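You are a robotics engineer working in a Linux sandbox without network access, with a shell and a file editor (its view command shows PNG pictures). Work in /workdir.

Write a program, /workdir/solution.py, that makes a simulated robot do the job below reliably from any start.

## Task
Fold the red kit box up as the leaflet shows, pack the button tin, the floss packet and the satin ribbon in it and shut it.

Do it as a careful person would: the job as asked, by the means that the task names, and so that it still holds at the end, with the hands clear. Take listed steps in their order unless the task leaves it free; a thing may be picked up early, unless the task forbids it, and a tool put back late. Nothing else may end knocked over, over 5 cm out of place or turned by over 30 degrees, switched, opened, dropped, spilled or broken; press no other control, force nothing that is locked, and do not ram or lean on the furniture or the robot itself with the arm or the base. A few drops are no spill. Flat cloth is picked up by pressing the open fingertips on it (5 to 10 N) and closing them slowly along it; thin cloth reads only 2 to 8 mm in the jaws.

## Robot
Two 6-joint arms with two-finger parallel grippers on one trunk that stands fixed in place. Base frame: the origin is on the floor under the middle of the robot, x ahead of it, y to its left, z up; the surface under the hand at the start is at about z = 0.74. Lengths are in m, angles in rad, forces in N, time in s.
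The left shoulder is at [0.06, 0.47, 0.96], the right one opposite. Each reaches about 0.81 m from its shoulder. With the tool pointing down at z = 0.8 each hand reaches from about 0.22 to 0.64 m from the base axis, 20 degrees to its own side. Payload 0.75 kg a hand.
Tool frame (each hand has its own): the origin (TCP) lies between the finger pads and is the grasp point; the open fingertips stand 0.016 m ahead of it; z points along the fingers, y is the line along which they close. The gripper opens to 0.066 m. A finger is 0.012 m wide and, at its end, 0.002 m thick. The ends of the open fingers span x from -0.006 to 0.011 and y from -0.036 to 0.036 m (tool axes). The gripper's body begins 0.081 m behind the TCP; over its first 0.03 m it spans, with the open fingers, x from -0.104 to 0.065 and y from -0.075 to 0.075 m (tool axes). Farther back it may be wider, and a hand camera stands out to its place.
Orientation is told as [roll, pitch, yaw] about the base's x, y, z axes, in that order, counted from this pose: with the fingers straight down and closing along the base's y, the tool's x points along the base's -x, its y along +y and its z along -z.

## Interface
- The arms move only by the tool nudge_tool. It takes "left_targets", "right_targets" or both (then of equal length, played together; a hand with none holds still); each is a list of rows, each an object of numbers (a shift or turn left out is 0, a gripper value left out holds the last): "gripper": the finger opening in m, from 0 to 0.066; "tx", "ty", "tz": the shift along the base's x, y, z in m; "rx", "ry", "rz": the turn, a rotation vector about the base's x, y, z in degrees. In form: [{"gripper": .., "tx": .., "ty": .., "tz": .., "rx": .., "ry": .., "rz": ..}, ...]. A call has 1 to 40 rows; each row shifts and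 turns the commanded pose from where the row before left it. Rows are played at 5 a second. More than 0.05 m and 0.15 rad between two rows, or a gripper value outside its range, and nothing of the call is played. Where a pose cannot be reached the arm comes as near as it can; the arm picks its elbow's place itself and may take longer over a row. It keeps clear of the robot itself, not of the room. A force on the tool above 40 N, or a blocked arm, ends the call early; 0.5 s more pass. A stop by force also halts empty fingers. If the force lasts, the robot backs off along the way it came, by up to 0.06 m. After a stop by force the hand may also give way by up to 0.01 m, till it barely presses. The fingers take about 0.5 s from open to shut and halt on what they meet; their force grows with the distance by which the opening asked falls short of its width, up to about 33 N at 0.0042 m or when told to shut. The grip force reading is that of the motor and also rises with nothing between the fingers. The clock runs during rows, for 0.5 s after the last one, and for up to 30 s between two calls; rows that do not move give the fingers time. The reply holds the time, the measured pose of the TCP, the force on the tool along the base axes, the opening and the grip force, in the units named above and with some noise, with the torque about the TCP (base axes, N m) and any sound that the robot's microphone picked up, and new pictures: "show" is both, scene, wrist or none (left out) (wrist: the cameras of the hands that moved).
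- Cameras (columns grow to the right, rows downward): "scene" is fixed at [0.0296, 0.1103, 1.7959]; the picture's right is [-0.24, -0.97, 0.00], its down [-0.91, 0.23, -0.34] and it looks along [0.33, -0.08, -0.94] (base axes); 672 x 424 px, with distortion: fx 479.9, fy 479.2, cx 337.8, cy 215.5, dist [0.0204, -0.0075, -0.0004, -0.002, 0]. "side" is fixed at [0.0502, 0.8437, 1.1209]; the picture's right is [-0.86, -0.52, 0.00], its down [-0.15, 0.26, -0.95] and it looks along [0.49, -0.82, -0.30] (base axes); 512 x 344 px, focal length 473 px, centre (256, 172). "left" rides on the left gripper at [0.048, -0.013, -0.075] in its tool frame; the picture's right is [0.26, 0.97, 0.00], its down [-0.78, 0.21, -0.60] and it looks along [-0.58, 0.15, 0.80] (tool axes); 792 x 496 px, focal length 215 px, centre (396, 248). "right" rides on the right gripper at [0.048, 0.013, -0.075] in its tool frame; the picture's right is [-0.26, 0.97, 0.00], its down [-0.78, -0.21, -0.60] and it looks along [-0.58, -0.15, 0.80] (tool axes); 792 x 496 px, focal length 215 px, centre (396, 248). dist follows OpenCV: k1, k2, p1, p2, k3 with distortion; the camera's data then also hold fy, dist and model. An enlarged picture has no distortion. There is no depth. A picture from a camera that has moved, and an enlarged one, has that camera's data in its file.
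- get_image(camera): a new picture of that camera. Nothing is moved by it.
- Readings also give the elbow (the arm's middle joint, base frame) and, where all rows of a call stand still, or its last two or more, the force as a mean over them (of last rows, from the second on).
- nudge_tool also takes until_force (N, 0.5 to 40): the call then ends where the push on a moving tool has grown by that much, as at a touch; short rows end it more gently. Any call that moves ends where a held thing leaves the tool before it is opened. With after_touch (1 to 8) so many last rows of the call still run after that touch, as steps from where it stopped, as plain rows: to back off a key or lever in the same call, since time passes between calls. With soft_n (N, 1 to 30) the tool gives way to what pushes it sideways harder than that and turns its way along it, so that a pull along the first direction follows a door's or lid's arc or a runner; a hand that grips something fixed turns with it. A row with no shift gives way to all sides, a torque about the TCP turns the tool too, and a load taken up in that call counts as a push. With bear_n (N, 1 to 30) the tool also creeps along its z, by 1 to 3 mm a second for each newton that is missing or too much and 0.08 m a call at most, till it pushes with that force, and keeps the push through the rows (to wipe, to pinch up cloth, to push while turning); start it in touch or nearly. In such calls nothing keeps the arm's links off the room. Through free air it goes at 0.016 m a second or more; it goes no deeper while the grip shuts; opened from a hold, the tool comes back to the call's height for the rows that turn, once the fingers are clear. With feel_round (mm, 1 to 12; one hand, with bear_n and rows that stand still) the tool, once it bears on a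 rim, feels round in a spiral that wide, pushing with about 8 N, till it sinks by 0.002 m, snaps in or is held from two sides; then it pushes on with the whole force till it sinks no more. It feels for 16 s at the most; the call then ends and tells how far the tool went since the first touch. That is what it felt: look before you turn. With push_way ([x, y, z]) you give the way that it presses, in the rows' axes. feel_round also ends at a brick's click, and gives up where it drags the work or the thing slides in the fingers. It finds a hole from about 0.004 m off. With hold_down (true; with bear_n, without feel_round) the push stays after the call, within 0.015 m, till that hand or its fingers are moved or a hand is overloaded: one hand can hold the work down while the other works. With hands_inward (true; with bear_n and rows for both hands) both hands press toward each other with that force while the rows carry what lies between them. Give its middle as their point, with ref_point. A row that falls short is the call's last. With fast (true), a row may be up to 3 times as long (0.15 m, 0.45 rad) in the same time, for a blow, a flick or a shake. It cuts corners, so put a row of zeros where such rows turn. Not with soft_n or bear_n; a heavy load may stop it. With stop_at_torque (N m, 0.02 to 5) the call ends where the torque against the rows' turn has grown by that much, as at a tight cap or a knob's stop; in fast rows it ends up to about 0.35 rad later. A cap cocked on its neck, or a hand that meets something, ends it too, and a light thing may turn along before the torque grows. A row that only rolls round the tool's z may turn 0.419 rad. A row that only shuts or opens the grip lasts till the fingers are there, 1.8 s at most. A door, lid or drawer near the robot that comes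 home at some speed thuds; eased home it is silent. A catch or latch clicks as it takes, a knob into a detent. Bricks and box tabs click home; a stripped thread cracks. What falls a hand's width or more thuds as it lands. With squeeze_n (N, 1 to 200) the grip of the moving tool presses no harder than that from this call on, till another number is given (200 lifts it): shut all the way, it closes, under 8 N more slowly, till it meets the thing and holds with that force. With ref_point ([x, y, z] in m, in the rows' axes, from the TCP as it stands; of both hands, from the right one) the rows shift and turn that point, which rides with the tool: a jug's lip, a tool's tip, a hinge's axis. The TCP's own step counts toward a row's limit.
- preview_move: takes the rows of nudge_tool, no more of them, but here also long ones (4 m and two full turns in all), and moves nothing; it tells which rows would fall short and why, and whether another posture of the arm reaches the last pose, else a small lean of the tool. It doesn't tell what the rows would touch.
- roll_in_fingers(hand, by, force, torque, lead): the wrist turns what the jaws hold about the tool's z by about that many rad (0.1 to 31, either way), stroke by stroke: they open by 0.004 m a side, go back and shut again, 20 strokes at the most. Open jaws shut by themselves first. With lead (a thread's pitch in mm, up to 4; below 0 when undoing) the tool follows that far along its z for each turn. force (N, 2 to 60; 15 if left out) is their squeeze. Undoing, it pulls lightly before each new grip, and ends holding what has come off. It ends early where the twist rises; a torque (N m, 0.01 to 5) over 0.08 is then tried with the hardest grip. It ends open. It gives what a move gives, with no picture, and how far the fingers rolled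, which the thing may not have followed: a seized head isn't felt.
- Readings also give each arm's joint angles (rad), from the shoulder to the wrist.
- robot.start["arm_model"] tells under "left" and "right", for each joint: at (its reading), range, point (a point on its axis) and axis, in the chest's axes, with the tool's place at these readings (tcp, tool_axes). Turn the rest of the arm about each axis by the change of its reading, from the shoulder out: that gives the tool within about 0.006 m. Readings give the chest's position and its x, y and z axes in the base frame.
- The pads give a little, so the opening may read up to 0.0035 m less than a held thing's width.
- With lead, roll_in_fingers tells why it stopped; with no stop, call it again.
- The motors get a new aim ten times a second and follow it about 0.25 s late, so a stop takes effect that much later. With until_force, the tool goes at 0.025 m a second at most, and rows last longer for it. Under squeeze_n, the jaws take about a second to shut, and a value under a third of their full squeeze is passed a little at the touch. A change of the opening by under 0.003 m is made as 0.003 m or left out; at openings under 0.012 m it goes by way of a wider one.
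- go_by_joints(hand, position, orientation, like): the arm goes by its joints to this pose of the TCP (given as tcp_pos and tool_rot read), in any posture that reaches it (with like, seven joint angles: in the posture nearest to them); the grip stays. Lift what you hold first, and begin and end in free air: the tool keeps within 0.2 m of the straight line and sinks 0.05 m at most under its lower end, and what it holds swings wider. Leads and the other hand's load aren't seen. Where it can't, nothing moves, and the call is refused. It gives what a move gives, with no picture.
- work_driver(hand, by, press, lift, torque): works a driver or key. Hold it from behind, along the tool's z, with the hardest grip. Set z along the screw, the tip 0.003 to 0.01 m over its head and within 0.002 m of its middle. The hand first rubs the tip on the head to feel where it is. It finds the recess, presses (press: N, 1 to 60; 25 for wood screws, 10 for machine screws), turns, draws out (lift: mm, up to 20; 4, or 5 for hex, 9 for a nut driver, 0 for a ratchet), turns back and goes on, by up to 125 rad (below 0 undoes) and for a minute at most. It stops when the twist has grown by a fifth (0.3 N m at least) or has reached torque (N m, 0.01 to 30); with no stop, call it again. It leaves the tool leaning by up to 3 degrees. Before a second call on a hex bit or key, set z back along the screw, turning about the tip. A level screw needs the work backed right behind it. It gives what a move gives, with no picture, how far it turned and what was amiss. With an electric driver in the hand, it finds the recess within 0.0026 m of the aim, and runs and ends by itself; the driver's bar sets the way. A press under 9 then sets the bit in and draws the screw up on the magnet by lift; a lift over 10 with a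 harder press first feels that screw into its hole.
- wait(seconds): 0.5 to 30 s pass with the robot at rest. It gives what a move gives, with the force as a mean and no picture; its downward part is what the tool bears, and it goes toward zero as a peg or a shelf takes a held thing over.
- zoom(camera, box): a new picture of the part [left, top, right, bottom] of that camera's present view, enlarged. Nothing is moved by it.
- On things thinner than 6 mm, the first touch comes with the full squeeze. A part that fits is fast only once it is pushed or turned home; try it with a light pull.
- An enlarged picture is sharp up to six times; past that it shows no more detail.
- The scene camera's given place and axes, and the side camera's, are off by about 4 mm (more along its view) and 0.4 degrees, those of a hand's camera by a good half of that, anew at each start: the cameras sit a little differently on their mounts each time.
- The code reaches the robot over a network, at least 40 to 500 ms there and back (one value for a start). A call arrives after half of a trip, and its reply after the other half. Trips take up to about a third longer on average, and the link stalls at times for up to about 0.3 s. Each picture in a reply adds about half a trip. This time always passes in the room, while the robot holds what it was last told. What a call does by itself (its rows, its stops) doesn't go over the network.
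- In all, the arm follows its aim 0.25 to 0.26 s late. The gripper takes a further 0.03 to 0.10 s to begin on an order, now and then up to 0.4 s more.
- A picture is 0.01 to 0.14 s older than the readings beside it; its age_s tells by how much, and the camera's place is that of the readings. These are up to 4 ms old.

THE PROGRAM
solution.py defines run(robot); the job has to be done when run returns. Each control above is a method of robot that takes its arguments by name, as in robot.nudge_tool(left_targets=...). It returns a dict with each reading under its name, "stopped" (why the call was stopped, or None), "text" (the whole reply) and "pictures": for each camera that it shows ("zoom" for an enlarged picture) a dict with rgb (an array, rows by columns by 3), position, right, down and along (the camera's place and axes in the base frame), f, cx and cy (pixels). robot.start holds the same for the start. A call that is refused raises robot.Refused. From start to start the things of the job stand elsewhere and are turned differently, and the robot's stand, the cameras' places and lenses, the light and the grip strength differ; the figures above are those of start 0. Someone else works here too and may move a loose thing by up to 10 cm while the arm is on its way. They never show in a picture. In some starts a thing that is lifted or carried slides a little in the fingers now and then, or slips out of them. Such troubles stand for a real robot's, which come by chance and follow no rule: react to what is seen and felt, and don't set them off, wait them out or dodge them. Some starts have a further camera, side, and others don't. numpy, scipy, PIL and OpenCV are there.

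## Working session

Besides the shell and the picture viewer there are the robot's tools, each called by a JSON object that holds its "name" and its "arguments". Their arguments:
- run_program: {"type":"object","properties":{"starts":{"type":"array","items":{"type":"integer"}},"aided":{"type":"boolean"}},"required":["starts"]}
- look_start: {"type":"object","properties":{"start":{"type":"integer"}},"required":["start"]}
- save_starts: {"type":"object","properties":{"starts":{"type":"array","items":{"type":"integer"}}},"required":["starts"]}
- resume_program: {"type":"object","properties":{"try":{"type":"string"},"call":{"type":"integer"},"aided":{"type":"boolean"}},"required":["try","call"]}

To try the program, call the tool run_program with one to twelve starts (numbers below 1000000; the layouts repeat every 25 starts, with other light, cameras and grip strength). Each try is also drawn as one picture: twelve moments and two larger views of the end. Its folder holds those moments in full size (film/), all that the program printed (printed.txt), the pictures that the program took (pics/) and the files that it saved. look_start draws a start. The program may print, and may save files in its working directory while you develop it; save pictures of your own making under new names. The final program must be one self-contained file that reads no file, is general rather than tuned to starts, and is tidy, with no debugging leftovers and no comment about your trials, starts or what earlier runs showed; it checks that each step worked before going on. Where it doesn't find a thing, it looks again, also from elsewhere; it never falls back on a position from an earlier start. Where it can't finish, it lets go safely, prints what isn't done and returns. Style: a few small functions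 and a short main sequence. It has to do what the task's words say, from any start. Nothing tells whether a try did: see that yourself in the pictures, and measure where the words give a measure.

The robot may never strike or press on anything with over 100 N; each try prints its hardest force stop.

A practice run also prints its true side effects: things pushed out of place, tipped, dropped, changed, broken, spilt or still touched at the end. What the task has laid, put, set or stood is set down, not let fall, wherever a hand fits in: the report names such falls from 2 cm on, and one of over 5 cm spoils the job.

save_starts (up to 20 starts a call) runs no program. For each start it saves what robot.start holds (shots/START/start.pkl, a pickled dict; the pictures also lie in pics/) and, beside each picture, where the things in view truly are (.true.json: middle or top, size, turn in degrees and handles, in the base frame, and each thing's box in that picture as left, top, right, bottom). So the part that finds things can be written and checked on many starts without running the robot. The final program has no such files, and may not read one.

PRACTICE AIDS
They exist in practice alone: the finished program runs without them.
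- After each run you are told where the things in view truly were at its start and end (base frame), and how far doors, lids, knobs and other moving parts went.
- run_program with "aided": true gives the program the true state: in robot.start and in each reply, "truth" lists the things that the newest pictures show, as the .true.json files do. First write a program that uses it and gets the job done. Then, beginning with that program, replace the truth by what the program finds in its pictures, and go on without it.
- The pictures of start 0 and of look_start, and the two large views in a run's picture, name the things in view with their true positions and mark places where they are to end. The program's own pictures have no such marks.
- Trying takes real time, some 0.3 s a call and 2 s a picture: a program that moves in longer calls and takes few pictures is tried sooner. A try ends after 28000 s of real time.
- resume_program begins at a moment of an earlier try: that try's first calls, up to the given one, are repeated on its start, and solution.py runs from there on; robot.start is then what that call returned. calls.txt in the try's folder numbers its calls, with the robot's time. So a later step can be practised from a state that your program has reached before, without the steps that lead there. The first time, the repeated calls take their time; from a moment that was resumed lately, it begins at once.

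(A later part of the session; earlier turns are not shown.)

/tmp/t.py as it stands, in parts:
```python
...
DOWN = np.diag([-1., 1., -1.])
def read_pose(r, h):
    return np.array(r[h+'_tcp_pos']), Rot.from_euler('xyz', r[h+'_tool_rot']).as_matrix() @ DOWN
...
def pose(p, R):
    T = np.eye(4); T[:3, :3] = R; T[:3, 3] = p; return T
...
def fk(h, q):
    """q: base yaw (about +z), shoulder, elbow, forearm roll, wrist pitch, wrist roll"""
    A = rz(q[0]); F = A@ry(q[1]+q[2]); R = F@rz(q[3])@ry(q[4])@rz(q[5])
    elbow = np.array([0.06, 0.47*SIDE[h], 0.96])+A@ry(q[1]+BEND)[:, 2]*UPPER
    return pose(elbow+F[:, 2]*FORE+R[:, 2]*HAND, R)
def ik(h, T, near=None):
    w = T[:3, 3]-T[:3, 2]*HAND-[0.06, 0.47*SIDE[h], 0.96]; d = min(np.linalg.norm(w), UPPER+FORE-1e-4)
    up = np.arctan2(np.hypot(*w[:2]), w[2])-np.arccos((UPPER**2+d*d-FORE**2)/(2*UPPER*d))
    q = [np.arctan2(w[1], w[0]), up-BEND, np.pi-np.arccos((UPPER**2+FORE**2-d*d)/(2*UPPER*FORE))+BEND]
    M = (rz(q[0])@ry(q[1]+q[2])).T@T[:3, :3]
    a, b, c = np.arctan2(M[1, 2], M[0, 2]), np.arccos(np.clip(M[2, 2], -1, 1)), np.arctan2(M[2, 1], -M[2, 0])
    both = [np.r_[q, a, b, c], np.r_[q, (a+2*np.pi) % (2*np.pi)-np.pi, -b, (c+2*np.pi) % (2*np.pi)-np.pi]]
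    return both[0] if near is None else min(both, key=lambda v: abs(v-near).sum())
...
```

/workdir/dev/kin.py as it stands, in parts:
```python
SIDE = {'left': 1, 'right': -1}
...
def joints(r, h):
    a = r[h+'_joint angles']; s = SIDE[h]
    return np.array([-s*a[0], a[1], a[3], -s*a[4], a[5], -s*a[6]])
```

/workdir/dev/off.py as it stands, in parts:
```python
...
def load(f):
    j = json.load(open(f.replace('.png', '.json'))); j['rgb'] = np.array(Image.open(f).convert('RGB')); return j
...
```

```bash
cd /workdir; ls; ls dev runs; cat dev/lib0.py dev/vis0.py dev/kin.py dev/lib1.py
```

```text
dev
pics
runs
shots
solution.py
start0
dev:
e1.py
e2.py
e3.py
e4.py
e5.py
e6.py
kin.py
lib0.py
lib1.py
mont.py
off.py
show.sh
vis0.py

runs:
002_start0
003_start0
004_start0
005_start0
006_start0
007_start0
008_start0
009_start0
010_start0
011_start0
011_start1
011_start6
import numpy as np, pickle, time
from scipy.spatial.transform import Rotation as Rot
np.set_printoptions(precision=4, suppress=True, linewidth=200)
DOWN = np.diag([-1., 1., -1.])
def read_pose(r, h):
    return np.array(r[h+'_tcp_pos']), Rot.from_euler('xyz', r[h+'_tool_rot']).as_matrix() @ DOWN
def rotv(v): return Rot.from_rotvec(np.radians(v)).as_matrix()
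class Bot:
    def __init__(s, robot):
        s.robot = robot; s.last = robot.start; s.log = [('start', None, strip(robot.start))]
        s.cmd = {h: read_pose(robot.start, h) for h in ('left', 'right')}
    def call(s, name, **kw):
        r = getattr(s.robot, name)(**kw)
        if 'left_tcp_pos' in r: s.last = r
        s.log.append((name, kw, strip(r)))
        return r
    def rows(s, h, way, n):
        p0, R0 = s.cmd[h]; out = []
        for (p, R, g), k in zip(way, n):
            p = np.array(p, float)
            d = (p-p0)/k; w = np.degrees(Rot.from_matrix(R@R0.T).as_rotvec())/k
            for i in range(k):
                row = dict(zip(('tx','ty','tz','rx','ry','rz'), map(float, (*d, *w))))
                if g is not None: row['gripper'] = float(g)
                out.append(row)
            p0, R0 = p, R
        s.cmd[h] = (p0, R0)
        return out
    def move(s, step=0.03, turn=0.13, hold=0, quiet=False, **kw):
        ways = {h: kw.pop(h) for h in ('left', 'right') if h in kw}
        n = None
        for h, way in ways.items():
            p0, R0 = s.cmd[h]; m = []
            for p, R, g in way:
                m.append(max(1, int(np.ceil(max(np.linalg.norm(p-p0)/step, Rot.from_matrix(R@R0.T).magnitude()/turn)))))
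                p0, R0 = np.array(p), R
            n = m if n is None else np.maximum(n, m)
        rows = {h: s.rows(h, way, n)+[{'tx':0.0}]*hold for h, way in ways.items()}
        N = int(sum(n))+hold
        show = kw.pop('show', None)
        for i in range(0, N, 40):
            k = dict(kw)
            if show and i+40 >= N: k['show'] = show
            r = s.call('nudge_tool', **{h+'_targets': v[i:i+40] for h, v in rows.items()}, **k)
            if r['stopped']:
                print('STOP', r['stopped']); break
        if not quiet:
            for h in ways: s.tell(h)
        return r
    def tell(s, h):
        r = s.last; p, R = read_pose(r, h); pc, Rc = s.cmd[h]
        print(f"#{len(s.log)-1} t={r['clock']:.1f} {h} p={p} err_mm={np.round((p-pc)*1e3,1)} err_deg={np.round(np.degrees(Rot.from_matrix(R@Rc.T).as_rotvec()),1)} F={r[h+'_wrist_force']} w={r[h+'_gripper_width']} gf={r[h+'_grip_force']}")
    def save(s): pickle.dump(s.log, open('log.pkl', 'wb'))
def strip(r):
    r = dict(r)
    if 'pictures' in r: r['pictures'] = {c: {k: v for k, v in p.items() if k != 'rgb'} for c, p in r['pictures'].items()}
    return r
import cv2
from scipy.optimize import least_squares
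TABLE = 0.74
def _m(pts): return [(-x, y) for x, y in pts]
def _sym(pts): return pts + _m(pts)[::-1]
_side = [(81, -82.2), (133, -82.2), (133, 82.2), (81, 82.2)]
_fear = [(83.4, -82.2), (83.4, -141.8), (121, -141.8), (131.3, -122.5), (131.3, -82.2)]
_bear = [(131.3, 82.2), (131.3, 119.5), (121.4, 138.9), (83.5, 138.9), (83.5, 82.2)]
_wing = [(77.6, 141.5), (85.5, 143), (95, 149.2), (104, 158.9), (113.3, 173.2), (122.3, 190.7), (122.3, 276.3), (77.6, 294.3)]
# name: parent, hinge point, hinge axis, outline (mm, flat)
PANELS = {
 'base': (None, (0, 0), (1, 0), _sym([(81, -84.6), (81, 84.6)])),
 'side+': ('base', (81, 0), (0, -1), _side), 'side-': ('base', (-81, 0), (0, 1), _m(_side)[::-1]),
 'fear+': ('side+', (0, -82.2), (-1, 0), _fear), 'fear-': ('side-', (0, -82.2), (-1, 0), _m(_fear)[::-1]),
 'bear+': ('side+', (0, 82.2), (1, 0), _bear), 'bear-': ('side-', (0, 82.2), (1, 0), _m(_bear)[::-1]),
 'front': ('base', (0, -84.6), (-1, 0), _sym([(81.7, -136.6), (81.7, -84.6)])),
 'top': ('front', (0, -136.6), (-1, 0), _sym([(78.5, -141.5), (78.5, -136.6)])),
 'inner': ('top', (0, -141.5), (-1, 0), _sym([(26.5, -191.5), (29, -193.6), (59.8, -193.6), (62.4, -191.5), (75.4, -191.5), (78.5, -141.5)])),
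 'back': ('base', (0, 84.6), (1, 0), _sym([(80.8, 84.6), (80.8, 136.4)])),
 'lid': ('back', (0, 136.4), (1, 0), _sym([(77.6, 136.4), (77.6, 298.5)])),
 'wing+': ('lid', (77.6, 0), (0, -1), _wing), 'wing-': ('lid', (-77.6, 0), (0, 1), _m(_wing)[::-1]),
 'flap': ('lid', (0, 298.5), (1, 0), _sym([(73.5, 298.5), (61.3, 343.3)])),
}
SLOTS = [[(26.3, -82), (63.3, -82), (63.3, -78), (26.3, -78)], [(-63.3, -82), (-26.3, -82), (-26.3, -78), (-63.3, -78)]]
def frames(ang):
    F = {}
    for n, (par, piv, ax, _) in PANELS.items():
        R = Rot.from_rotvec(np.radians(ang.get(n, 0.0))*np.array([*ax, 0.])).as_matrix(); p = np.array([*piv, 0])/1e3
        T = np.eye(4); T[:3, :3] = R; T[:3, 3] = p-R@p
        F[n] = T if par is None else F[par]@T
    return F
def tf(T, P): return np.asarray(P)@T[:3, :3].T+T[:3, 3]
def pose(p, R):
    T = np.eye(4); T[:3, :3] = R; T[:3, 3] = p; return T
def cam_pose(pic):
    U, _, V = np.linalg.svd(np.array([pic['right'], pic['down'], pic['along']]).T)
    return pose(pic['position'], U@V)
def project(pic, Pc):
    x, y = Pc[..., 0]/np.maximum(Pc[..., 2], 1e-3), Pc[..., 1]/np.maximum(Pc[..., 2], 1e-3)
    if 'dist' in pic:
        k1, k2, p1, p2, k3 = pic['dist']; r = np.minimum(x*x+y*y, 2); s = 1+r*(k1+r*(k2+r*k3))
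        x, y = x*s+2*p1*x*y+p2*(r+2*x*x), y*s+p1*(r+2*y*y)+2*p2*x*y
    return np.stack([x*pic['f']+pic['cx']-.5, y*pic.get('fy', pic['f'])+pic['cy']-.5], -1)
def redness(rgb):
    L = np.log(cv2.GaussianBlur(rgb.astype('f'), (0, 0), 0.7)+12)
    return L[..., 0]+0.5*L[..., 2]-1.5*L[..., 1]
def flat_edges(gap=3.0):
    P, N = [], []
    polys = [np.array(v[3], 'f') for v in PANELS.values()]
    for sign, group in ((1, polys), (-1, [np.array(s, 'f') for s in SLOTS])):
        for q in group:
            for a, b in zip(q, np.roll(q, -1, 0)):
                L = np.linalg.norm(b-a)
                if L < 3.5: continue
                t = (b-a)/L; n = sign*np.array([t[1], -t[0]])
                k = max(1, int(L/gap))
                for s in (np.arange(k)+.5)/k:
                    p = a+(b-a)*s
                    if sign < 0 or all(cv2.pointPolygonTest(o, tuple(map(float, p+3.5*n)), False) < 0 for o in polys):
                        P.append([*p, 0.8]); N.append([*n, 0])
    return np.array(P)/1e3, np.array(N)
FLAT = flat_edges()
def sample(img, uv): return cv2.remap(img, uv[..., 0].astype('f'), uv[..., 1].astype('f'), cv2.INTER_LINEAR, borderMode=cv2.BORDER_REPLICATE)
def twist(x): return pose(x[:3], Rot.from_rotvec(x[3:6]).as_matrix())
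def fit_flat(pic, T, keep=None, reach=(30, 20, 12, 8, 5, 3, 3), sig=(0.01,)*3+(0.07,)*3, at=(0, 0, 0.09)):
    """T: box in camera; returns refined T."""
    red = redness(pic['rgb']); lum = cv2.GaussianBlur(pic['rgb'][..., 0].astype('f'), (0, 0), 0.7)
    P, N = FLAT
    if keep is not None: P, N = P[keep(P)], N[keep(P)]
    H, W = red.shape; x = np.zeros(6); A = pose(at, np.eye(3)); Ai = np.linalg.inv(A)
    for rad in reach:
        Tc = A@twist(x)@Ai@T; Pc = tf(Tc, P); uv = project(pic, Pc)
        t = project(pic, tf(Tc, P+1e-3*np.cross([0, 0, 1], N)))-uv; t /= np.linalg.norm(t, axis=1)[:, None]+1e-9
        n = np.stack([t[:, 1], -t[:, 0]], 1); n *= np.sign(np.sum(n*(project(pic, tf(Tc, P+1e-3*N))-uv), 1))[:, None]
        s = np.arange(-rad-2, rad+2.1, 0.5); q = uv[:, None]+s[None, :, None]*n[:, None]
        r, l = sample(red, q), sample(lum, q)
        ok = (q[..., 0] > 1) & (q[..., 0] < W-2) & (q[..., 1] > 1) & (q[..., 1] < H-2) & (Pc[:, 2:] > 0.02)
        g = (r[:, :-8]-r[:, 8:])*(ok[:, 8:] & ok[:, :-8] & (r[:, :-8] > 0.45) & (l[:, 8:] > 70) & (l[:, :-8] > 70))
        fine = r[:, 3:-5]-r[:, 5:-3]
        sc = np.where(g > 0.3, fine, 0)*np.exp(-0.5*(s[4:-4]/rad)**2)
        k = sc.argmax(1); i = np.arange(len(k)); m = sc[i, k] > 0.04
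        w = np.stack([np.maximum(fine[i, np.clip(k+d, 0, fine.shape[1]-1)], 0)**2 for d in range(-2, 3)], 1)
        off = s[4:-4][k]+0.5*(w@np.arange(-2, 3))/(w.sum(1)+1e-9)
        tgt = (uv+off[:, None]*n)[m]; nn = n[m]; PP = P[m]
        c = max(0.6, rad/5)
        def res(x):
            e = np.sum((project(pic, tf(A@twist(x)@Ai@T, PP))-tgt)*nn, 1)/c
            return np.r_[np.sign(e)*np.sqrt(np.log1p(e*e)), 2*x/sig]
        x = least_squares(res, x, x_scale=sig, max_nfev=12).x
    Tc = A@twist(x)@Ai@T
    e = np.sum((project(pic, tf(Tc, PP))-tgt)*nn, 1)
    return Tc, int((abs(e) < 1.2).sum()), len(e), float(np.median(abs(e))) if len(e) else 9
def draw(pic, T, ang={}, col=(0, 255, 0), im=None, S=1):
    im = cv2.resize(pic['rgb'], None, fx=S, fy=S, interpolation=cv2.INTER_CUBIC) if im is None else im
    for n, F in frames(ang).items():
        for q in [PANELS[n][3]]+(SLOTS if n == 'base' else []):
            q = np.array(q, float); q = np.concatenate([np.linspace(a, b, 12) for a, b in zip(q, np.roll(q, -1, 0))])
            Pc = tf(T@F, np.c_[q, 0*q[:, 0]]/1e3); uv = (project(pic, Pc)+.5)*S-.5
            for k in range(len(q)-1):
                if min(Pc[k, 2], Pc[k+1, 2]) > 0.015: cv2.line(im, tuple((uv[k]*16).astype(int)), tuple((uv[k+1]*16).astype(int)), col, 1, cv2.LINE_AA, 4)
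    return im
SIDE = {'left': 1, 'right': -1}
UPPER, BEND, FORE, HAND = np.hypot(0.3, 0.06), np.arctan2(0.06, 0.3), 0.3, 0.1998
def rx(a): c, s = np.cos(a), np.sin(a); return np.array([[1, 0, 0], [0, c, -s], [0, s, c]])
def ry(a): c, s = np.cos(a), np.sin(a); return np.array([[c, 0, s], [0, 1, 0], [-s, 0, c]])
def rz(a): c, s = np.cos(a), np.sin(a); return np.array([[c, -s, 0], [s, c, 0], [0, 0, 1]])
def fk(h, q):
    """q: base yaw (about +z), shoulder, elbow, forearm roll, wrist pitch, wrist roll"""
    A = rz(q[0]); F = A@ry(q[1]+q[2]); R = F@rz(q[3])@ry(q[4])@rz(q[5])
    elbow = np.array([0.06, 0.47*SIDE[h], 0.96])+A@ry(q[1]+BEND)[:, 2]*UPPER
    return pose(elbow+F[:, 2]*FORE+R[:, 2]*HAND, R)
def ik(h, T, near=None):
    w = T[:3, 3]-T[:3, 2]*HAND-[0.06, 0.47*SIDE[h], 0.96]; d = min(np.linalg.norm(w), UPPER+FORE-1e-4)
    up = np.arctan2(np.hypot(*w[:2]), w[2])-np.arccos((UPPER**2+d*d-FORE**2)/(2*UPPER*d))
    q = [np.arctan2(w[1], w[0]), up-BEND, np.pi-np.arccos((UPPER**2+FORE**2-d*d)/(2*UPPER*FORE))+BEND]
    M = (rz(q[0])@ry(q[1]+q[2])).T@T[:3, :3]
    a, b, c = np.arctan2(M[1, 2], M[0, 2]), np.arccos(np.clip(M[2, 2], -1, 1)), np.arctan2(M[2, 1], -M[2, 0])
    both = [np.r_[q, a, b, c], np.r_[q, (a+2*np.pi) % (2*np.pi)-np.pi, -b, (c+2*np.pi) % (2*np.pi)-np.pi]]
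    return both[0] if near is None else min(both, key=lambda v: abs(v-near).sum())
def joints(r, h):
    a = r[h+'_joint angles']; s = SIDE[h]
    return np.array([-s*a[0], a[1], a[3], -s*a[4], a[5], -s*a[6]])
def unit(v): v = np.array(v, float); return v/np.linalg.norm(v)
def axes(z, y):
    z = unit(z); y = unit(np.array(y)-np.dot(y, z)*z); return np.array([np.cross(y, z), y, z]).T
SHORT = {'right side':'side+','left side':'side-','right front ear':'fear+','left front ear':'fear-','right back ear':'bear+','left back ear':'bear-','front wall':'front','wall top':'top','inner wall':'inner','back wall':'back','lid':'lid','right lid wing':'wing+','left lid wing':'wing-','lid flap':'flap'}
class Dev(Bot):
    def __init__(s, robot):
        super().__init__(robot); s.ang = {}; s.B = None; s.note(robot.start); s.Bh = {h: s.B for h in ('left','right')}
    def note(s, r, say=False):
        out = []
        for t in r.get('truth', []):
            if t['name'] == 'red kit box':
                s.B = pose(t['centre'], rotv([0,0,t['yaw']])); out.append(f"box {t['centre']} {t['yaw']} tilt {t['tilt']}")
            elif t['name'][12:] in SHORT:
                n = SHORT[t['name'][12:]]; s.ang[n] = t['now']; out.append(f"{n}={t['now']:.0f}")
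        if say: print('   TRUTH', ' '.join(o for o in out if not o.endswith(('=0','=-0'))))
    def call(s, name, **kw):
        r = super().call(name, **kw)
        if r.get('pictures'): s.note(r, True)
        return r
    def see(s, h, keep=None):
        pic = Bot.call(s, 'get_image', camera=h)['pictures'][h]; C = cam_pose(pic)
        T, a, n, e = fit_flat(pic, np.linalg.inv(C)@s.Bh[h], keep)
        s.Bh[h] = C@T; print('   see', h, a, n, round(e, 2), s.Bh[h][:3, 3])
    def at(s, h, P, R, off=(0, 0, 16), g=None):
        """tool point off (mm) at box point P (mm), with axes R in the box frame"""
        B = s.Bh[h]; return tf(B, (np.array(P, float)-R@off)/1e3), B[:3, :3]@R, g
    def where(s, h, off=(0, 0, 16)):
        p, R = read_pose(s.last, h); return np.round(tf(np.linalg.inv(s.Bh[h]), p+R@off/1e3)*1e3, 1)
    def settle(s, h, w, n=2):
        for i in range(n):
            p, R = read_pose(s.last, h); pc, Rc = s.cmd[h]
            s.move(**{h: [(pc+(w[0]-p)*.8, Rc, None)]}, quiet=True)
```

```bash
cd /workdir; cat dev/e6.py; cat dev/off.py; cat dev/show.sh; cat dev/mont.py
```

```text
def run(robot):
    b = Dev(robot); rng = np.random.default_rng(1); data = []
    park = lambda h: ((0.33, 0.5*SIDE[h], 1.0), DOWN, None)
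    b.move(left=[park('left')], right=[park('right')], quiet=True)
    for h in SIDE:
        q = joints(b.last, h); n = 0
        while n < 26:
            if n % 2 == 0:
                p = np.array([rng.uniform(0.3, 0.5), SIDE[h]*rng.uniform(-0.05, 0.25), rng.uniform(0.83, 0.9)])
                R = rotv([*rng.uniform(-30, 30, 2), 0])@rotv([0, 0, SIDE[h]*rng.uniform(-130, 30)])@DOWN
                qn = ik(h, pose(p, R), q)
            else: qn = q+rng.uniform(-1, 1, 6)*[0.05, 0.04, 0.06, 0.1, 0.1, 0.1]
            T = fk(h, qn)
            if qn[1] > 1.1 or qn[2] < 0.5 or qn[4] < 0.35 or abs(qn[3]) > 1.6 or abs(qn[5]) > 2.8 or T[2, 3] < 0.80:
                if n % 2: rng.random()
                continue
            k = int(max(abs(qn-q)/[0.04, 0.04, 0.05, 0.08, 0.08, 0.08]))+4
            way = [fk(h, q+(qn-q)*(1-np.cos(np.pi*(i+1)/k))/2) for i in range(k)]
            r = b.move(**{h: [(W[:3, 3], W[:3, :3], None) for W in way]}, step=0.049, turn=0.149, quiet=True)
            r = Bot.call(b, 'get_image', camera=h)
            data.append((h, q, qn, strip(b.last), r['pictures'][h])); q = qn; n += 1
        b.move(**{h: [(T[:3, 3]+[0, 0, 0.1], T[:3, :3], None), park(h)]}, quiet=True)
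    for d in data: d[4]['rgb'] = cv2.imencode('.png', d[4]['rgb'])[1]
    pickle.dump((robot.start['truth'], data), open('cal.pkl', 'wb'))
import json, glob
from PIL import Image
def load(f):
    j = json.load(open(f.replace('.png', '.json'))); j['rgb'] = np.array(Image.open(f).convert('RGB')); return j
def ray(pic, uv):
    K = np.array([[pic['f'],0,pic['cx']-.5],[0,pic.get('fy',pic['f']),pic['cy']-.5],[0,0,1]])
    x = cv2.undistortPoints(np.array(uv,float).reshape(-1,1,2), K, np.array(pic.get('dist',[0]*5),float)).reshape(-1,2)
    return np.c_[x,np.ones(len(x))]@cam_pose(pic)[:3,:3].T
def onplane(pic, uv, z):
    d = ray(pic, uv); p = np.array(pic['position']); return p+d*((z-p[2])/d[:,2])[:,None]
def topview(pic, z=0.742, S=1000, x=(0.05,0.95), y=(-0.75,0.75)):
    X,Y=np.meshgrid(np.arange(x[1],x[0],-1/S),np.arange(y[1],y[0],-1/S),indexing='ij')
    uv=project(pic,tf(np.linalg.inv(cam_pose(pic)),np.stack([X,Y,0*X+z],-1)))
    return cv2.remap(pic['rgb'],uv[...,0].astype('f'),uv[...,1].astype('f'),cv2.INTER_LINEAR)
#!/bin/bash
# show.sh N [cols scale]: print log of last run and montage of its last N pictures
cd /workdir; d=$(ls -d runs/* | tail -1); echo $d; grep -v '^ *$' $d/printed.txt | cut -c1-${W:-190} | tail -${L:-70}; python3 dev/mont.py /tmp/a.png ${2:-3} ${3:-0.58} $(ls $d/pics/*.png | tail -$1)
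import sys, numpy as np
from PIL import Image, ImageDraw
# usage: mont.py out cols scale files...
out, cols, sc = sys.argv[1], int(sys.argv[2]), float(sys.argv[3]); fs = sys.argv[4:]
ims = [Image.open(f).convert('RGB') for f in fs]
ims = [i.resize((int(i.width*sc), int(i.height*sc)), Image.LANCZOS) for i in ims]
w, h = max(i.width for i in ims), max(i.height for i in ims)
M = Image.new('RGB', (w*cols, h*((len(ims)+cols-1)//cols)))
for k, (i, f) in enumerate(zip(ims, fs)):
    ImageDraw.Draw(i).text((3, 3), f.split('/')[-1], fill=(255, 255, 0))
    M.paste(i, (w*(k % cols), h*(k//cols)))
M.save(out)
```

View /workdir/start0/pics/000_scene.png

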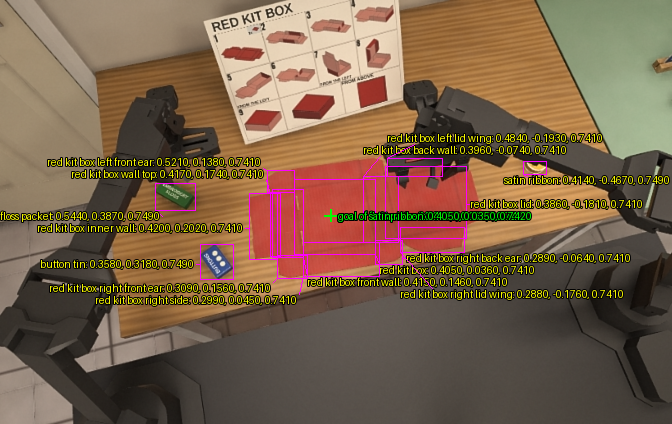

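```bash
cd /workdir; mkdir -p /tmp/w; cat dev/lib0.py dev/vis0.py dev/kin.py dev/lib1.py dev/off.py > /tmp/w/base.py; cat > /tmp/w/cal1.py <<'E'
exec(open('/tmp/w/base.py').read())
for st in (0,1,6):
    truth, data = pickle.load(open(f'/workdir/runs/011_start{st}/cal.pkl','rb'))
    for h in SIDE:
        D=[d for d in data if d[0]==h]
        E=np.array([joints(d[3],h)-d[2] for d in D]); dq=np.array([d[2]-d[1] for d in D]); Q=np.array([d[2] for d in D])
        print(st,h)
        for j in range(6):
            A=np.c_[np.ones(len(D)),np.clip(dq[:,j]/0.03,-1,1)]
            c=np.linalg.lstsq(A,E[:,j],rcond=None)[0]
            print('  j',j,'bias %.1f lag %.1f  sd %.1f -> %.1f mrad'%(c[0]*1e3,c[1]*1e3,E[:,j].std()*1e3,(E[:,j]-A@c).std()*1e3), end='')
            big=np.arange(len(D))%2==0
            for m in (big,~big):
                c=np.linalg.lstsq(A[m],E[m,j],rcond=None)[0]; print(' | b %.1f l %.1f r %.1f'%(c[0]*1e3,c[1]*1e3,(E[m,j]-A[m]@c).std()*1e3),end='')
            print()
E
python3 /tmp/w/cal1.py
```

```text
0 left
  j 0 bias 1.2 lag -6.1  sd 9.0 -> 7.1 mrad | b 2.0 l -5.4 r 6.5 | b 0.8 l -6.3 r 7.7
  j 1 bias 4.9 lag -10.9  sd 13.5 -> 10.3 mrad | b 4.5 l -8.7 r 7.9 | b 1.4 l -18.9 r 11.4
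  j 2 bias 0.3 lag -4.1  sd 9.9 -> 9.2 mrad | b 0.8 l -5.0 r 9.1 | b -0.5 l -2.5 r 9.2
  j 3 bias -7.6 lag -4.6  sd 20.4 -> 20.0 mrad | b -2.1 l -14.6 r 17.6 | b -7.4 l 3.3 r 19.0
  j 4 bias 6.5 lag -8.1  sd 13.9 -> 11.8 mrad | b 6.0 l -5.7 r 12.4 | b 6.8 l -11.0 r 10.5
  j 5 bias 5.6 lag -7.3  sd 20.5 -> 19.4 mrad | b 4.7 l -7.8 r 19.4 | b 6.6 l -7.5 r 19.3
0 right
  j 0 bias -5.2 lag -4.5  sd 7.1 -> 5.9 mrad | b -5.5 l -5.2 r 6.1 | b -4.9 l -3.6 r 5.5
  j 1 bias 1.3 lag -11.1  sd 13.9 -> 10.1 mrad | b -0.2 l -11.7 r 9.3 | b 2.9 l -9.4 r 10.6
  j 2 bias 5.3 lag -8.0  sd 19.5 -> 18.1 mrad | b 6.5 l -8.2 r 17.9 | b 4.1 l -7.8 r 18.2
  j 3 bias 16.1 lag -7.0  sd 21.7 -> 20.6 mrad | b 15.7 l -8.2 r 20.5 | b 16.3 l -5.6 r 20.6
  j 4 bias 9.4 lag -5.8  sd 21.4 -> 20.7 mrad | b 8.2 l -11.7 r 18.3 | b 10.6 l 1.9 r 21.1
  j 5 bias -12.2 lag 1.3  sd 21.0 -> 20.9 mrad | b -11.4 l 1.6 r 20.3 | b -12.9 l 1.0 r 21.5
1 left
  j 0 bias 2.3 lag -6.3  sd 7.7 -> 5.2 mrad | b 2.8 l -5.5 r 4.1 | b 2.3 l -7.0 r 6.0
  j 1 bias 4.1 lag -12.1  sd 14.8 -> 11.2 mrad | b 4.9 l -11.0 r 9.0 | b 0.4 l -18.7 r 12.6
  j 2 bias 3.9 lag -9.1  sd 15.7 -> 13.5 mrad | b 3.7 l -12.9 r 12.8 | b 2.7 l -2.7 r 12.6
  j 3 bias -13.2 lag -4.3  sd 14.8 -> 14.3 mrad | b -9.5 l -10.1 r 11.8 | b -13.6 l 0.0 r 15.0
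  j 4 bias 8.9 lag -11.5  sd 17.3 -> 13.7 mrad | b 8.6 l -11.9 r 13.5 | b 9.3 l -10.9 r 13.8
  j 5 bias 12.1 lag -7.1  sd 16.1 -> 14.6 mrad | b 9.9 l -11.0 r 13.0 | b 11.5 l -2.1 r 15.1
1 right
  j 0 bias -4.7 lag -4.9  sd 6.5 -> 4.8 mrad | b -4.5 l -4.7 r 5.0 | b -5.0 l -5.1 r 4.5
  j 1 bias 9.6 lag -8.9  sd 13.6 -> 11.3 mrad | b 9.0 l -8.8 r 11.7 | b 10.2 l -8.9 r 10.8
  j 2 bias -3.4 lag -3.7  sd 17.9 -> 17.5 mrad | b -4.1 l -2.3 r 19.6 | b -2.8 l -5.6 r 15.0
  j 3 bias 14.3 lag -6.2  sd 18.7 -> 17.7 mrad | b 13.7 l -8.0 r 17.2 | b 14.4 l -4.3 r 18.1
  j 4 bias 13.3 lag -4.7  sd 19.2 -> 18.7 mrad | b 13.1 l -7.8 r 19.0 | b 13.4 l -0.7 r 17.9
  j 5 bias -12.8 lag -0.7  sd 19.4 -> 19.4 mrad | b -13.2 l -1.4 r 19.0 | b -12.3 l 0.1 r 19.8
6 left
  j 0 bias 2.3 lag -5.2  sd 8.1 -> 6.6 mrad | b 2.3 l -4.4 r 5.6 | b 2.9 l -6.3 r 7.3
  j 1 bias 6.7 lag -12.2  sd 14.7 -> 11.1 mrad | b 7.0 l -10.6 r 8.2 | b 3.0 l -19.3 r 12.8
  j 2 bias -4.7 lag -8.3  sd 13.2 -> 10.9 mrad | b -5.2 l -10.4 r 8.1 | b -5.0 l -5.2 r 12.7
  j 3 bias -14.0 lag -5.6  sd 19.9 -> 19.2 mrad | b -8.2 l -14.2 r 15.8 | b -15.1 l 0.3 r 19.9
  j 4 bias 12.0 lag -11.4  sd 16.8 -> 13.1 mrad | b 12.8 l -11.1 r 12.6 | b 11.2 l -11.9 r 13.6
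  j 5 bias 12.2 lag -8.3  sd 21.5 -> 20.1 mrad | b 9.9 l -12.0 r 17.6 | b 11.9 l -3.9 r 21.7
6 right
  j 0 bias -3.8 lag -5.0  sd 7.2 -> 5.6 mrad | b -3.6 l -5.7 r 6.1 | b -4.0 l -4.2 r 5.0
  j 1 bias 4.2 lag -10.6  sd 13.7 -> 10.2 mrad | b 2.6 l -10.7 r 8.9 | b 5.9 l -9.9 r 11.0
  j 2 bias 5.8 lag -6.3  sd 17.3 -> 16.3 mrad | b 6.8 l -5.9 r 17.1 | b 4.7 l -7.0 r 15.4
  j 3 bias 12.6 lag -5.9  sd 20.9 -> 20.1 mrad | b 12.0 l -8.5 r 19.7 | b 12.4 l -3.1 r 20.1
  j 4 bias 7.2 lag -4.9  sd 17.7 -> 17.2 mrad | b 6.8 l -7.9 r 16.0 | b 7.6 l -1.1 r 17.7
  j 5 bias -9.0 lag 0.9  sd 19.1 -> 19.1 mrad | b -8.5 l 0.7 r 19.5 | b -9.5 l 1.2 r 18.6
```

```bash
cd /workdir; cat > /tmp/w/cal2.py <<'E'
exec(open('/tmp/w/base.py').read())
np.set_printoptions(precision=0, suppress=True, linewidth=200, formatter={'float':lambda x:'%5.0f'%x})
truth, data = pickle.load(open(f'/workdir/runs/011_start0/cal.pkl','rb'))
for d in data[:40]:
    h=d[0]; q=joints(d[3],h); p,R=read_pose(d[3],h); T=fk(h,d[2])
    print(h[0],(d[2]-d[1])*1e3,(q-d[2])*1e3,(p-T[:3,3])*1e3,Rot.from_matrix(R@T[:3,:3].T).as_rotvec()*1e3, (p-fk(h,q)[:3,3])*1e3)
print(data[3][3]['text'])
E
python3 /tmp/w/cal2.py
```

```text
l [ -922   781  -365   504  -151   -80] [   11   -13    10   -20    -3    24] [   -2     3     2] [  -13    18     0] [   -0    -0     1]
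l [   33    -7     6   -94    51     8] [    0    -6     4   -12    -0    16] [   -2    -0     1] [   -8    12    -7] [   -0    -0     0]
l [  -85  -260   362    63  -658  -116] [   17     5    -1   -35    -1    41] [    1     3    -3] [   -0    20     0] [   -1    -0     0]
l [  -30   -19    30   -44    -3    96] [   14     3     0   -34     0    31] [    0     3    -2] [   -5    19     8] [   -0    -0     0]
l [  283   223  -426  -395    10 -1091] [  -14    -6    12    34    -2   -28] [   -5    -1    -1] [   16    -8    -5] [   -0     0     0]
l [    2   -31    15    55    23    83] [  -13    20    -1    21     3   -34] [   -4    -2   -10] [   16    13     9] [    0     1     1]
l [ -166  -102   253  -710   142   526] [   -2     5     3    19   -10   -33] [    0     2    -4] [   18     2    20] [   -0    -0     1]
l [    9   -19    41     2     2    51] [  -11     5    -1    17    -7   -37] [   -3    -1    -3] [   16     2    14] [   -1     1    -0]
l [ -243   -11   -72  1116   326  -826] [    1     8     9     4     1     2] [   -2     4    -4] [   17     6    -3] [   -0     0     1]
l [  -31   -33    43    72    75    -6] [    2     8    -5     5     6     5] [    1     0    -1] [    8    -1    -2] [   -0    -0     0]
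l [  -54   271  -410   -13   235   892] [    7   -16    14    -6   -11    10] [    0     3     2] [  -11     6    -3] [   -0     0    -0]
l [   39    -6    11   -95    35    84] [   -4    -8     3    -7   -11     8] [   -2    -2     1] [  -14     5   -11] [   -0     1     0]
l [  644    92  -203  -815   -79  1634] [    2     9    -9   -16    29    -4] [   -4    -1     0] [   -5    35     2] [   -1     0     0]
l [   33   -35    39   -67   -25   -37] [   -1    32   -16   -15    23     5] [   -3    -2    -8] [   -4    41    -7] [   -0     0     1]
l [ -457    64    38   139  -788  -871] [   10    -2     1   -32     9    35] [    1     2     1] [   -8    11    -5] [    0     0     0]
l [  -39    11   -14    45    31   -14] [    9    -6    16   -35    -4    30] [   -0     3    -0] [  -10    12    -0] [    0    -0     1]
l [  265   -16  -184    76   655   712] [    2     9    -9   -23    26     1] [   -5    -1    -2] [   -4    36     4] [   -0     0    -0]
l [   50   -21   -29   -85   -48    53] [    2    31   -10   -18    29     4] [   -5     0   -12] [    8    50    -4] [   -0     0     1]
l [  -42  -276   553   151  -247  -518] [   13    17    -7   -28    13    25] [   -1     1    -5] [   -8    28     1] [   -0     0     1]
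l [  -39   -24   -26   -37   -37    15] [   17    22    -2   -27    22    16] [   -2     6   -10] [    4    45    10] [   -0     1     0]
l [    1   558  -914   298   810 -1641] [   -0    -7    19    10    -9     1] [   -1     2    -1] [    9    -4    -5] [   -0    -0     0]
l [   19     0   -51    -2   -57   -73] [  -10    -4    16    10    -4     3] [   -4    -1    -2] [   14     2   -13] [   -0     1    -0]
l [ -151  -290   708    32  -331  2019] [   12    26   -18   -25    25    10] [   -2     2    -7] [    6    40    18] [   -0    -0     0]
l [   46    -8   -25    69   -75    47] [    1    29   -14   -28    34    14] [   -7     1   -10] [   15    54     8] [   -0     0     0]
l [ -346   197  -288    13   245 -2642] [   -2     5    -0    17     9     0] [    1     3    -0] [   19   -11    -5] [   -0     0     1]
l [   13    15     3   -38   -21    88] [  -12    -2     1    16     6   -15] [   -3    -1     2] [    9   -18    -3] [    0     0     1]
r [  803   548  -217   -40  -124  -388] [  -19   -11    -2    24    28   -15] [   -2    -5     5] [   10    26   -18] [   -0    -0    -0]
r [  -12     0   -58    -1    94   -43] [   -8    -4    -3    20    24   -10] [   -4    -1     3] [    6    26    -7] [   -0    -0    -0]
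r [  142   135    34  -154  -457   542] [  -15   -17    -1    29    10   -34] [    1    -2     7] [   19    13    -1] [   -0     0    -0]
r [  -37   -22     7   -22    58    21] [   -6     5     0    28     2   -38] [   -3    -0    -3] [    7    26    13] [   -0    -0     0]
r [ -146   587 -1156   194   940  -944] [   -1    14   -21    21    32    12] [   -5     1     1] [   -1    29   -13] [   -0    -0     1]
r [  -42    37     5    55     6    22] [   -3    15   -35    18    39    -1] [   -2     1     3] [    4    27    -3] [   -0     0     0]
r [  607  -468   779  -417  -902  2678] [    0    20     1   -17     4     6] [    2    -4    -9] [  -26    -8    -1] [    0    -0     0]
r [  -35     1   -43    43   -45   -73] [   12    12    25   -23    -6    22] [   -5    -5   -12] [  -29    -5     1] [    0    -1     1]
r [  -70   145  -145   293   203  -183] [    9   -16    29   -19    -9    14] [   -4    -4     0] [   -9   -15     2] [    0     0     0]
r [   45    24    21    69    88   -95] [   -3   -18    14   -16    -8    14] [    4    -3     6] [    4   -21    -9] [   -0    -0     1]
r [  -67  -222   393  -278  -444 -1720] [   -5    13    -5    45    13   -34] [   -5    -2    -6] [   -9    39     0] [   -0    -1     0]
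r [  -21   -32    29    30    21   -93] [   -5    17   -11    35    19   -32] [   -3    -1    -6] [  -12    32     3] [   -0    -0     0]
r [  -76   -39   158  -488    -5  -188] [   -8     8   -18    66    24   -62] [   -4    -1    -3] [  -12    47    -5] [   -1     0     1]
r [  -28    -7    -4    77   -37   -96] [   -3    13   -13    56    34   -60] [   -6    -4    -5] [  -29    47    -0] [   -0    -1     0]
clock: 16.7
left_tcp_pos: [0.3474, 0.1858, 0.8472]
left_tool_rot: [0.295, -0.171, -1.253]
left_wrist_force: [4.9, -5.4, -2.7]
left_wrist_torque: [0.09, 0.01, 0.06]
left_gripper_width: 0.066
left_grip_force: 0.1
left_joint angles: [0.885, 0.239, 0.0, 2.07, -0.386, 0.604, -0.049]
left_elbow: [0.142, 0.37, 1.237]
right_tcp_pos: [0.3314, -0.4984, 1.0056]
right_tool_rot: [0.019, -0.005, 0.0]
right_wrist_force: [4.0, -0.2, 2.2]
right_wrist_torque: [0.07, 0.08, 0.02]
right_gripper_width: 0.066
right_grip_force: 0.1
right_joint angles: [-0.119, -0.265, 0.0, 2.037, 0.019, 1.368, -0.124]
right_elbow: [0.039, -0.4669, 1.2649]
left joints allow a turn about the tool's z of: [2.967, -3.142]
chest position: [-0.0002, -0.0001, 0.9599]
chest axes: [[1.0, 0.0, 0.0], [0.0, 1.0, 0.0], [0.0, 0.0, 1.0]]
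```

```bash
cd /workdir; cat > /tmp/w/cal3.py <<'E'
exec(open('/tmp/w/base.py').read())
np.set_printoptions(precision=0, suppress=True, linewidth=200, formatter={'float':lambda x:'%5.1f'%x})
for st in (0,1,6):
    truth, data = pickle.load(open(f'/workdir/runs/011_start{st}/cal.pkl','rb'))
    S=pickle.load(open(f'/workdir/shots/{st}/start.pkl','rb'))
    for h in SIDE:
        D=[d for d in data if d[0]==h]
        p0,R0=read_pose(S,h)
        def errs(x):
            out=[]
            for d in D:
                T=fk(h,d[2]); T=pose(T[:3,3]+x[:3],T[:3,:3]@Rot.from_rotvec(x[3:6]).as_matrix())
                out.append(joints(d[3],h)-ik(h,T,d[2]))
            return np.array(out)
        dq=np.clip(np.array([d[2]-d[1] for d in D])/0.03,-1,1)
        f=lambda x:np.r_[(errs(x)-dq*x[6:12]-x[12:18]).ravel(),x[12:18]*1.0]
        x=least_squares(f,np.zeros(18),x_scale=0.01).x
        print(st,h,'p0',p0*1e3,'rot0',Rot.from_matrix(R0.T@DOWN).as_rotvec()*1e3)
        print('   off',x[:6]*1e3,'lag',x[6:12]*1e3,'bias',x[12:]*1e3,'res',(errs(x)-dq*x[6:12]-x[12:18]).std(0)*1e3)
        if st==0 and h=='left':
            for d,e in zip(D,errs(x)): print(np.round((d[2]-d[1])*1e3).astype(int),e*1e3)
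E
python3 /tmp/w/cal3.py
```

```text
0 left p0 [469.8 296.5 971.5] rot0 [  7.0 -19.0  -4.1]
   off [  0.4  -1.9   8.8   9.5 -21.1  -0.3] lag [ -6.1 -10.9  -5.9  -2.6  -2.5  -5.9] bias [  1.2  20.2   4.3  -0.7   0.6   0.0] res [  2.2   5.8   2.7   2.8   3.9   2.2]
[-922  781 -365  504 -151  -80] [  7.9  11.7   8.7  -6.1  -2.2   5.6]
[ 33  -7   6 -94  51   8] [ -2.6  19.2   2.5   1.1  -0.2   1.0]
[ -85 -260  362   63 -658 -116] [ 10.9  28.0  -0.3  -3.5   1.4   4.6]
[-30 -19  30 -44  -3  96] [  7.7  26.1   1.7   0.7   0.0  -8.8]
[  283   223  -426  -395    10 -1091] [ -5.0  11.7  10.0   3.7   0.5   4.9]
[  2 -31  15  55  23  83] [ -4.6  37.6  -3.5  -4.1   7.2  -6.7]
[-166 -102  253 -710  142  526] [  6.1  29.6   0.7   4.1  -0.3  -5.9]
[  9 -19  41   2   2  51] [ -3.5  29.6  -4.5   4.0   2.0 -10.9]
[-243  -11  -72 1116  326 -826] [  8.9  28.3   9.1  -8.6  -4.3   6.4]
[-31 -33  43  72  75  -6] [  9.6  29.4  -5.1  -6.8  -0.0   5.3]
[ -54  271 -410  -13  235  892] [  6.9   7.4  12.5  -2.4  -6.3  -1.9]
[ 39  -6  11 -95  35  84] [ -4.9  15.6   2.7  -2.1  -8.1  -2.8]
[ 644   92 -203 -815  -79 1634] [ -3.0  12.8   9.0   4.7   2.0  -4.2]
[ 33 -35  39 -67 -25 -37] [ -5.9  36.7  -0.2   5.8  -1.7   4.9]
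[-457   64   38  139 -788 -871] [  6.2  12.0  -0.9  -0.1  10.8   7.0]
[-39  11 -14  45  31 -14] [  5.3   8.6  13.6  -4.0  -2.1   3.5]
[ 265  -16 -184   76  655  712] [ -4.0  11.9  12.9  -0.1   0.6  -7.7]
[ 50 -21 -29 -85 -48  53] [ -4.3  32.1  13.7   5.2   1.6  -2.9]
[ -42 -276  553  151 -247 -518] [  6.2  32.2  -0.2  -3.4   0.5   6.4]
[-39 -24 -26 -37 -37  15] [ 10.2  35.1   6.3  -1.4   9.8  -2.6]
[    1   558  -914   298   810 -1641] [  6.3  12.5  12.7  -0.7  -3.9   3.8]
[ 19   0 -51  -2 -57 -73] [ -3.2  13.5  12.6  -2.3   0.5   6.3]
[-151 -290  708   32 -331 2019] [  4.7  36.4  -0.6  -2.0   2.5  -6.0]
[ 46  -8 -25  69 -75  47] [ -5.5  37.7   6.1  -3.0   9.7  -6.9]
[ -346   197  -288    13   245 -2642] [  6.8  17.2   5.7  -1.4  -1.5   4.6]
[ 13  15   3 -38 -21  88] [ -3.9  11.9   4.1  -2.4  -1.8  -9.4]
0 right p0 [334.8 -110.4 1031.2] rot0 [-19.1 -15.9   7.2]
   off [ -0.4   0.7   9.8 -19.4 -16.6  -1.3] lag [ -6.0 -12.3  -9.0  -3.6  -2.9  -6.0] bias [ -1.8  21.2   5.5  -0.6   0.8  -0.0] res [  1.5   4.3   4.2   2.7   3.4   3.6]
1 left p0 [306.6 177.1 1060.1] rot0 [ 14.0 -14.0  -3.1]
   off [ -0.4  -0.5   7.6  14.3 -10.9   1.7] lag [ -5.9 -10.6  -9.1  -2.5  -3.4  -5.7] bias [  0.0  19.5   5.2  -1.4   0.1  -0.0] res [  2.2   5.9   4.6   4.0   3.8   3.3]
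1 right p0 [326.6 -133.2 988.0] rot0 [-16.0 -12.0   5.1]
   off [  0.7   1.8   8.7 -17.2 -13.3  -2.8] lag [ -6.0 -11.2  -5.7  -3.2  -3.3  -6.6] bias [ -1.5  21.3   7.1  -0.7   0.3   0.0] res [  1.8   4.9   3.7   2.2   3.7   3.0]
6 left p0 [377.5 177.2 1002.6] rot0 [ 18.0 -16.0  -4.1]
   off [  0.7  -1.9   9.2  14.1 -16.9   2.1] lag [ -4.7 -11.4 -10.2  -3.5  -3.2  -6.5] bias [  0.6  20.6   4.2  -2.8   0.7   0.0] res [  2.4   5.1   4.7   4.6   3.9   4.4]
6 right p0 [376.1 -180.9 1005.3] rot0 [-16.0 -16.0   5.1]
   off [  0.6   0.8   8.6 -16.2 -16.3   1.1] lag [ -6.4 -12.1  -7.7  -3.0  -2.7  -6.3] bias [  0.2  20.1   8.5  -1.6  -0.3   0.0] res [  1.8   5.0   3.8   3.6   3.3   3.5]
```

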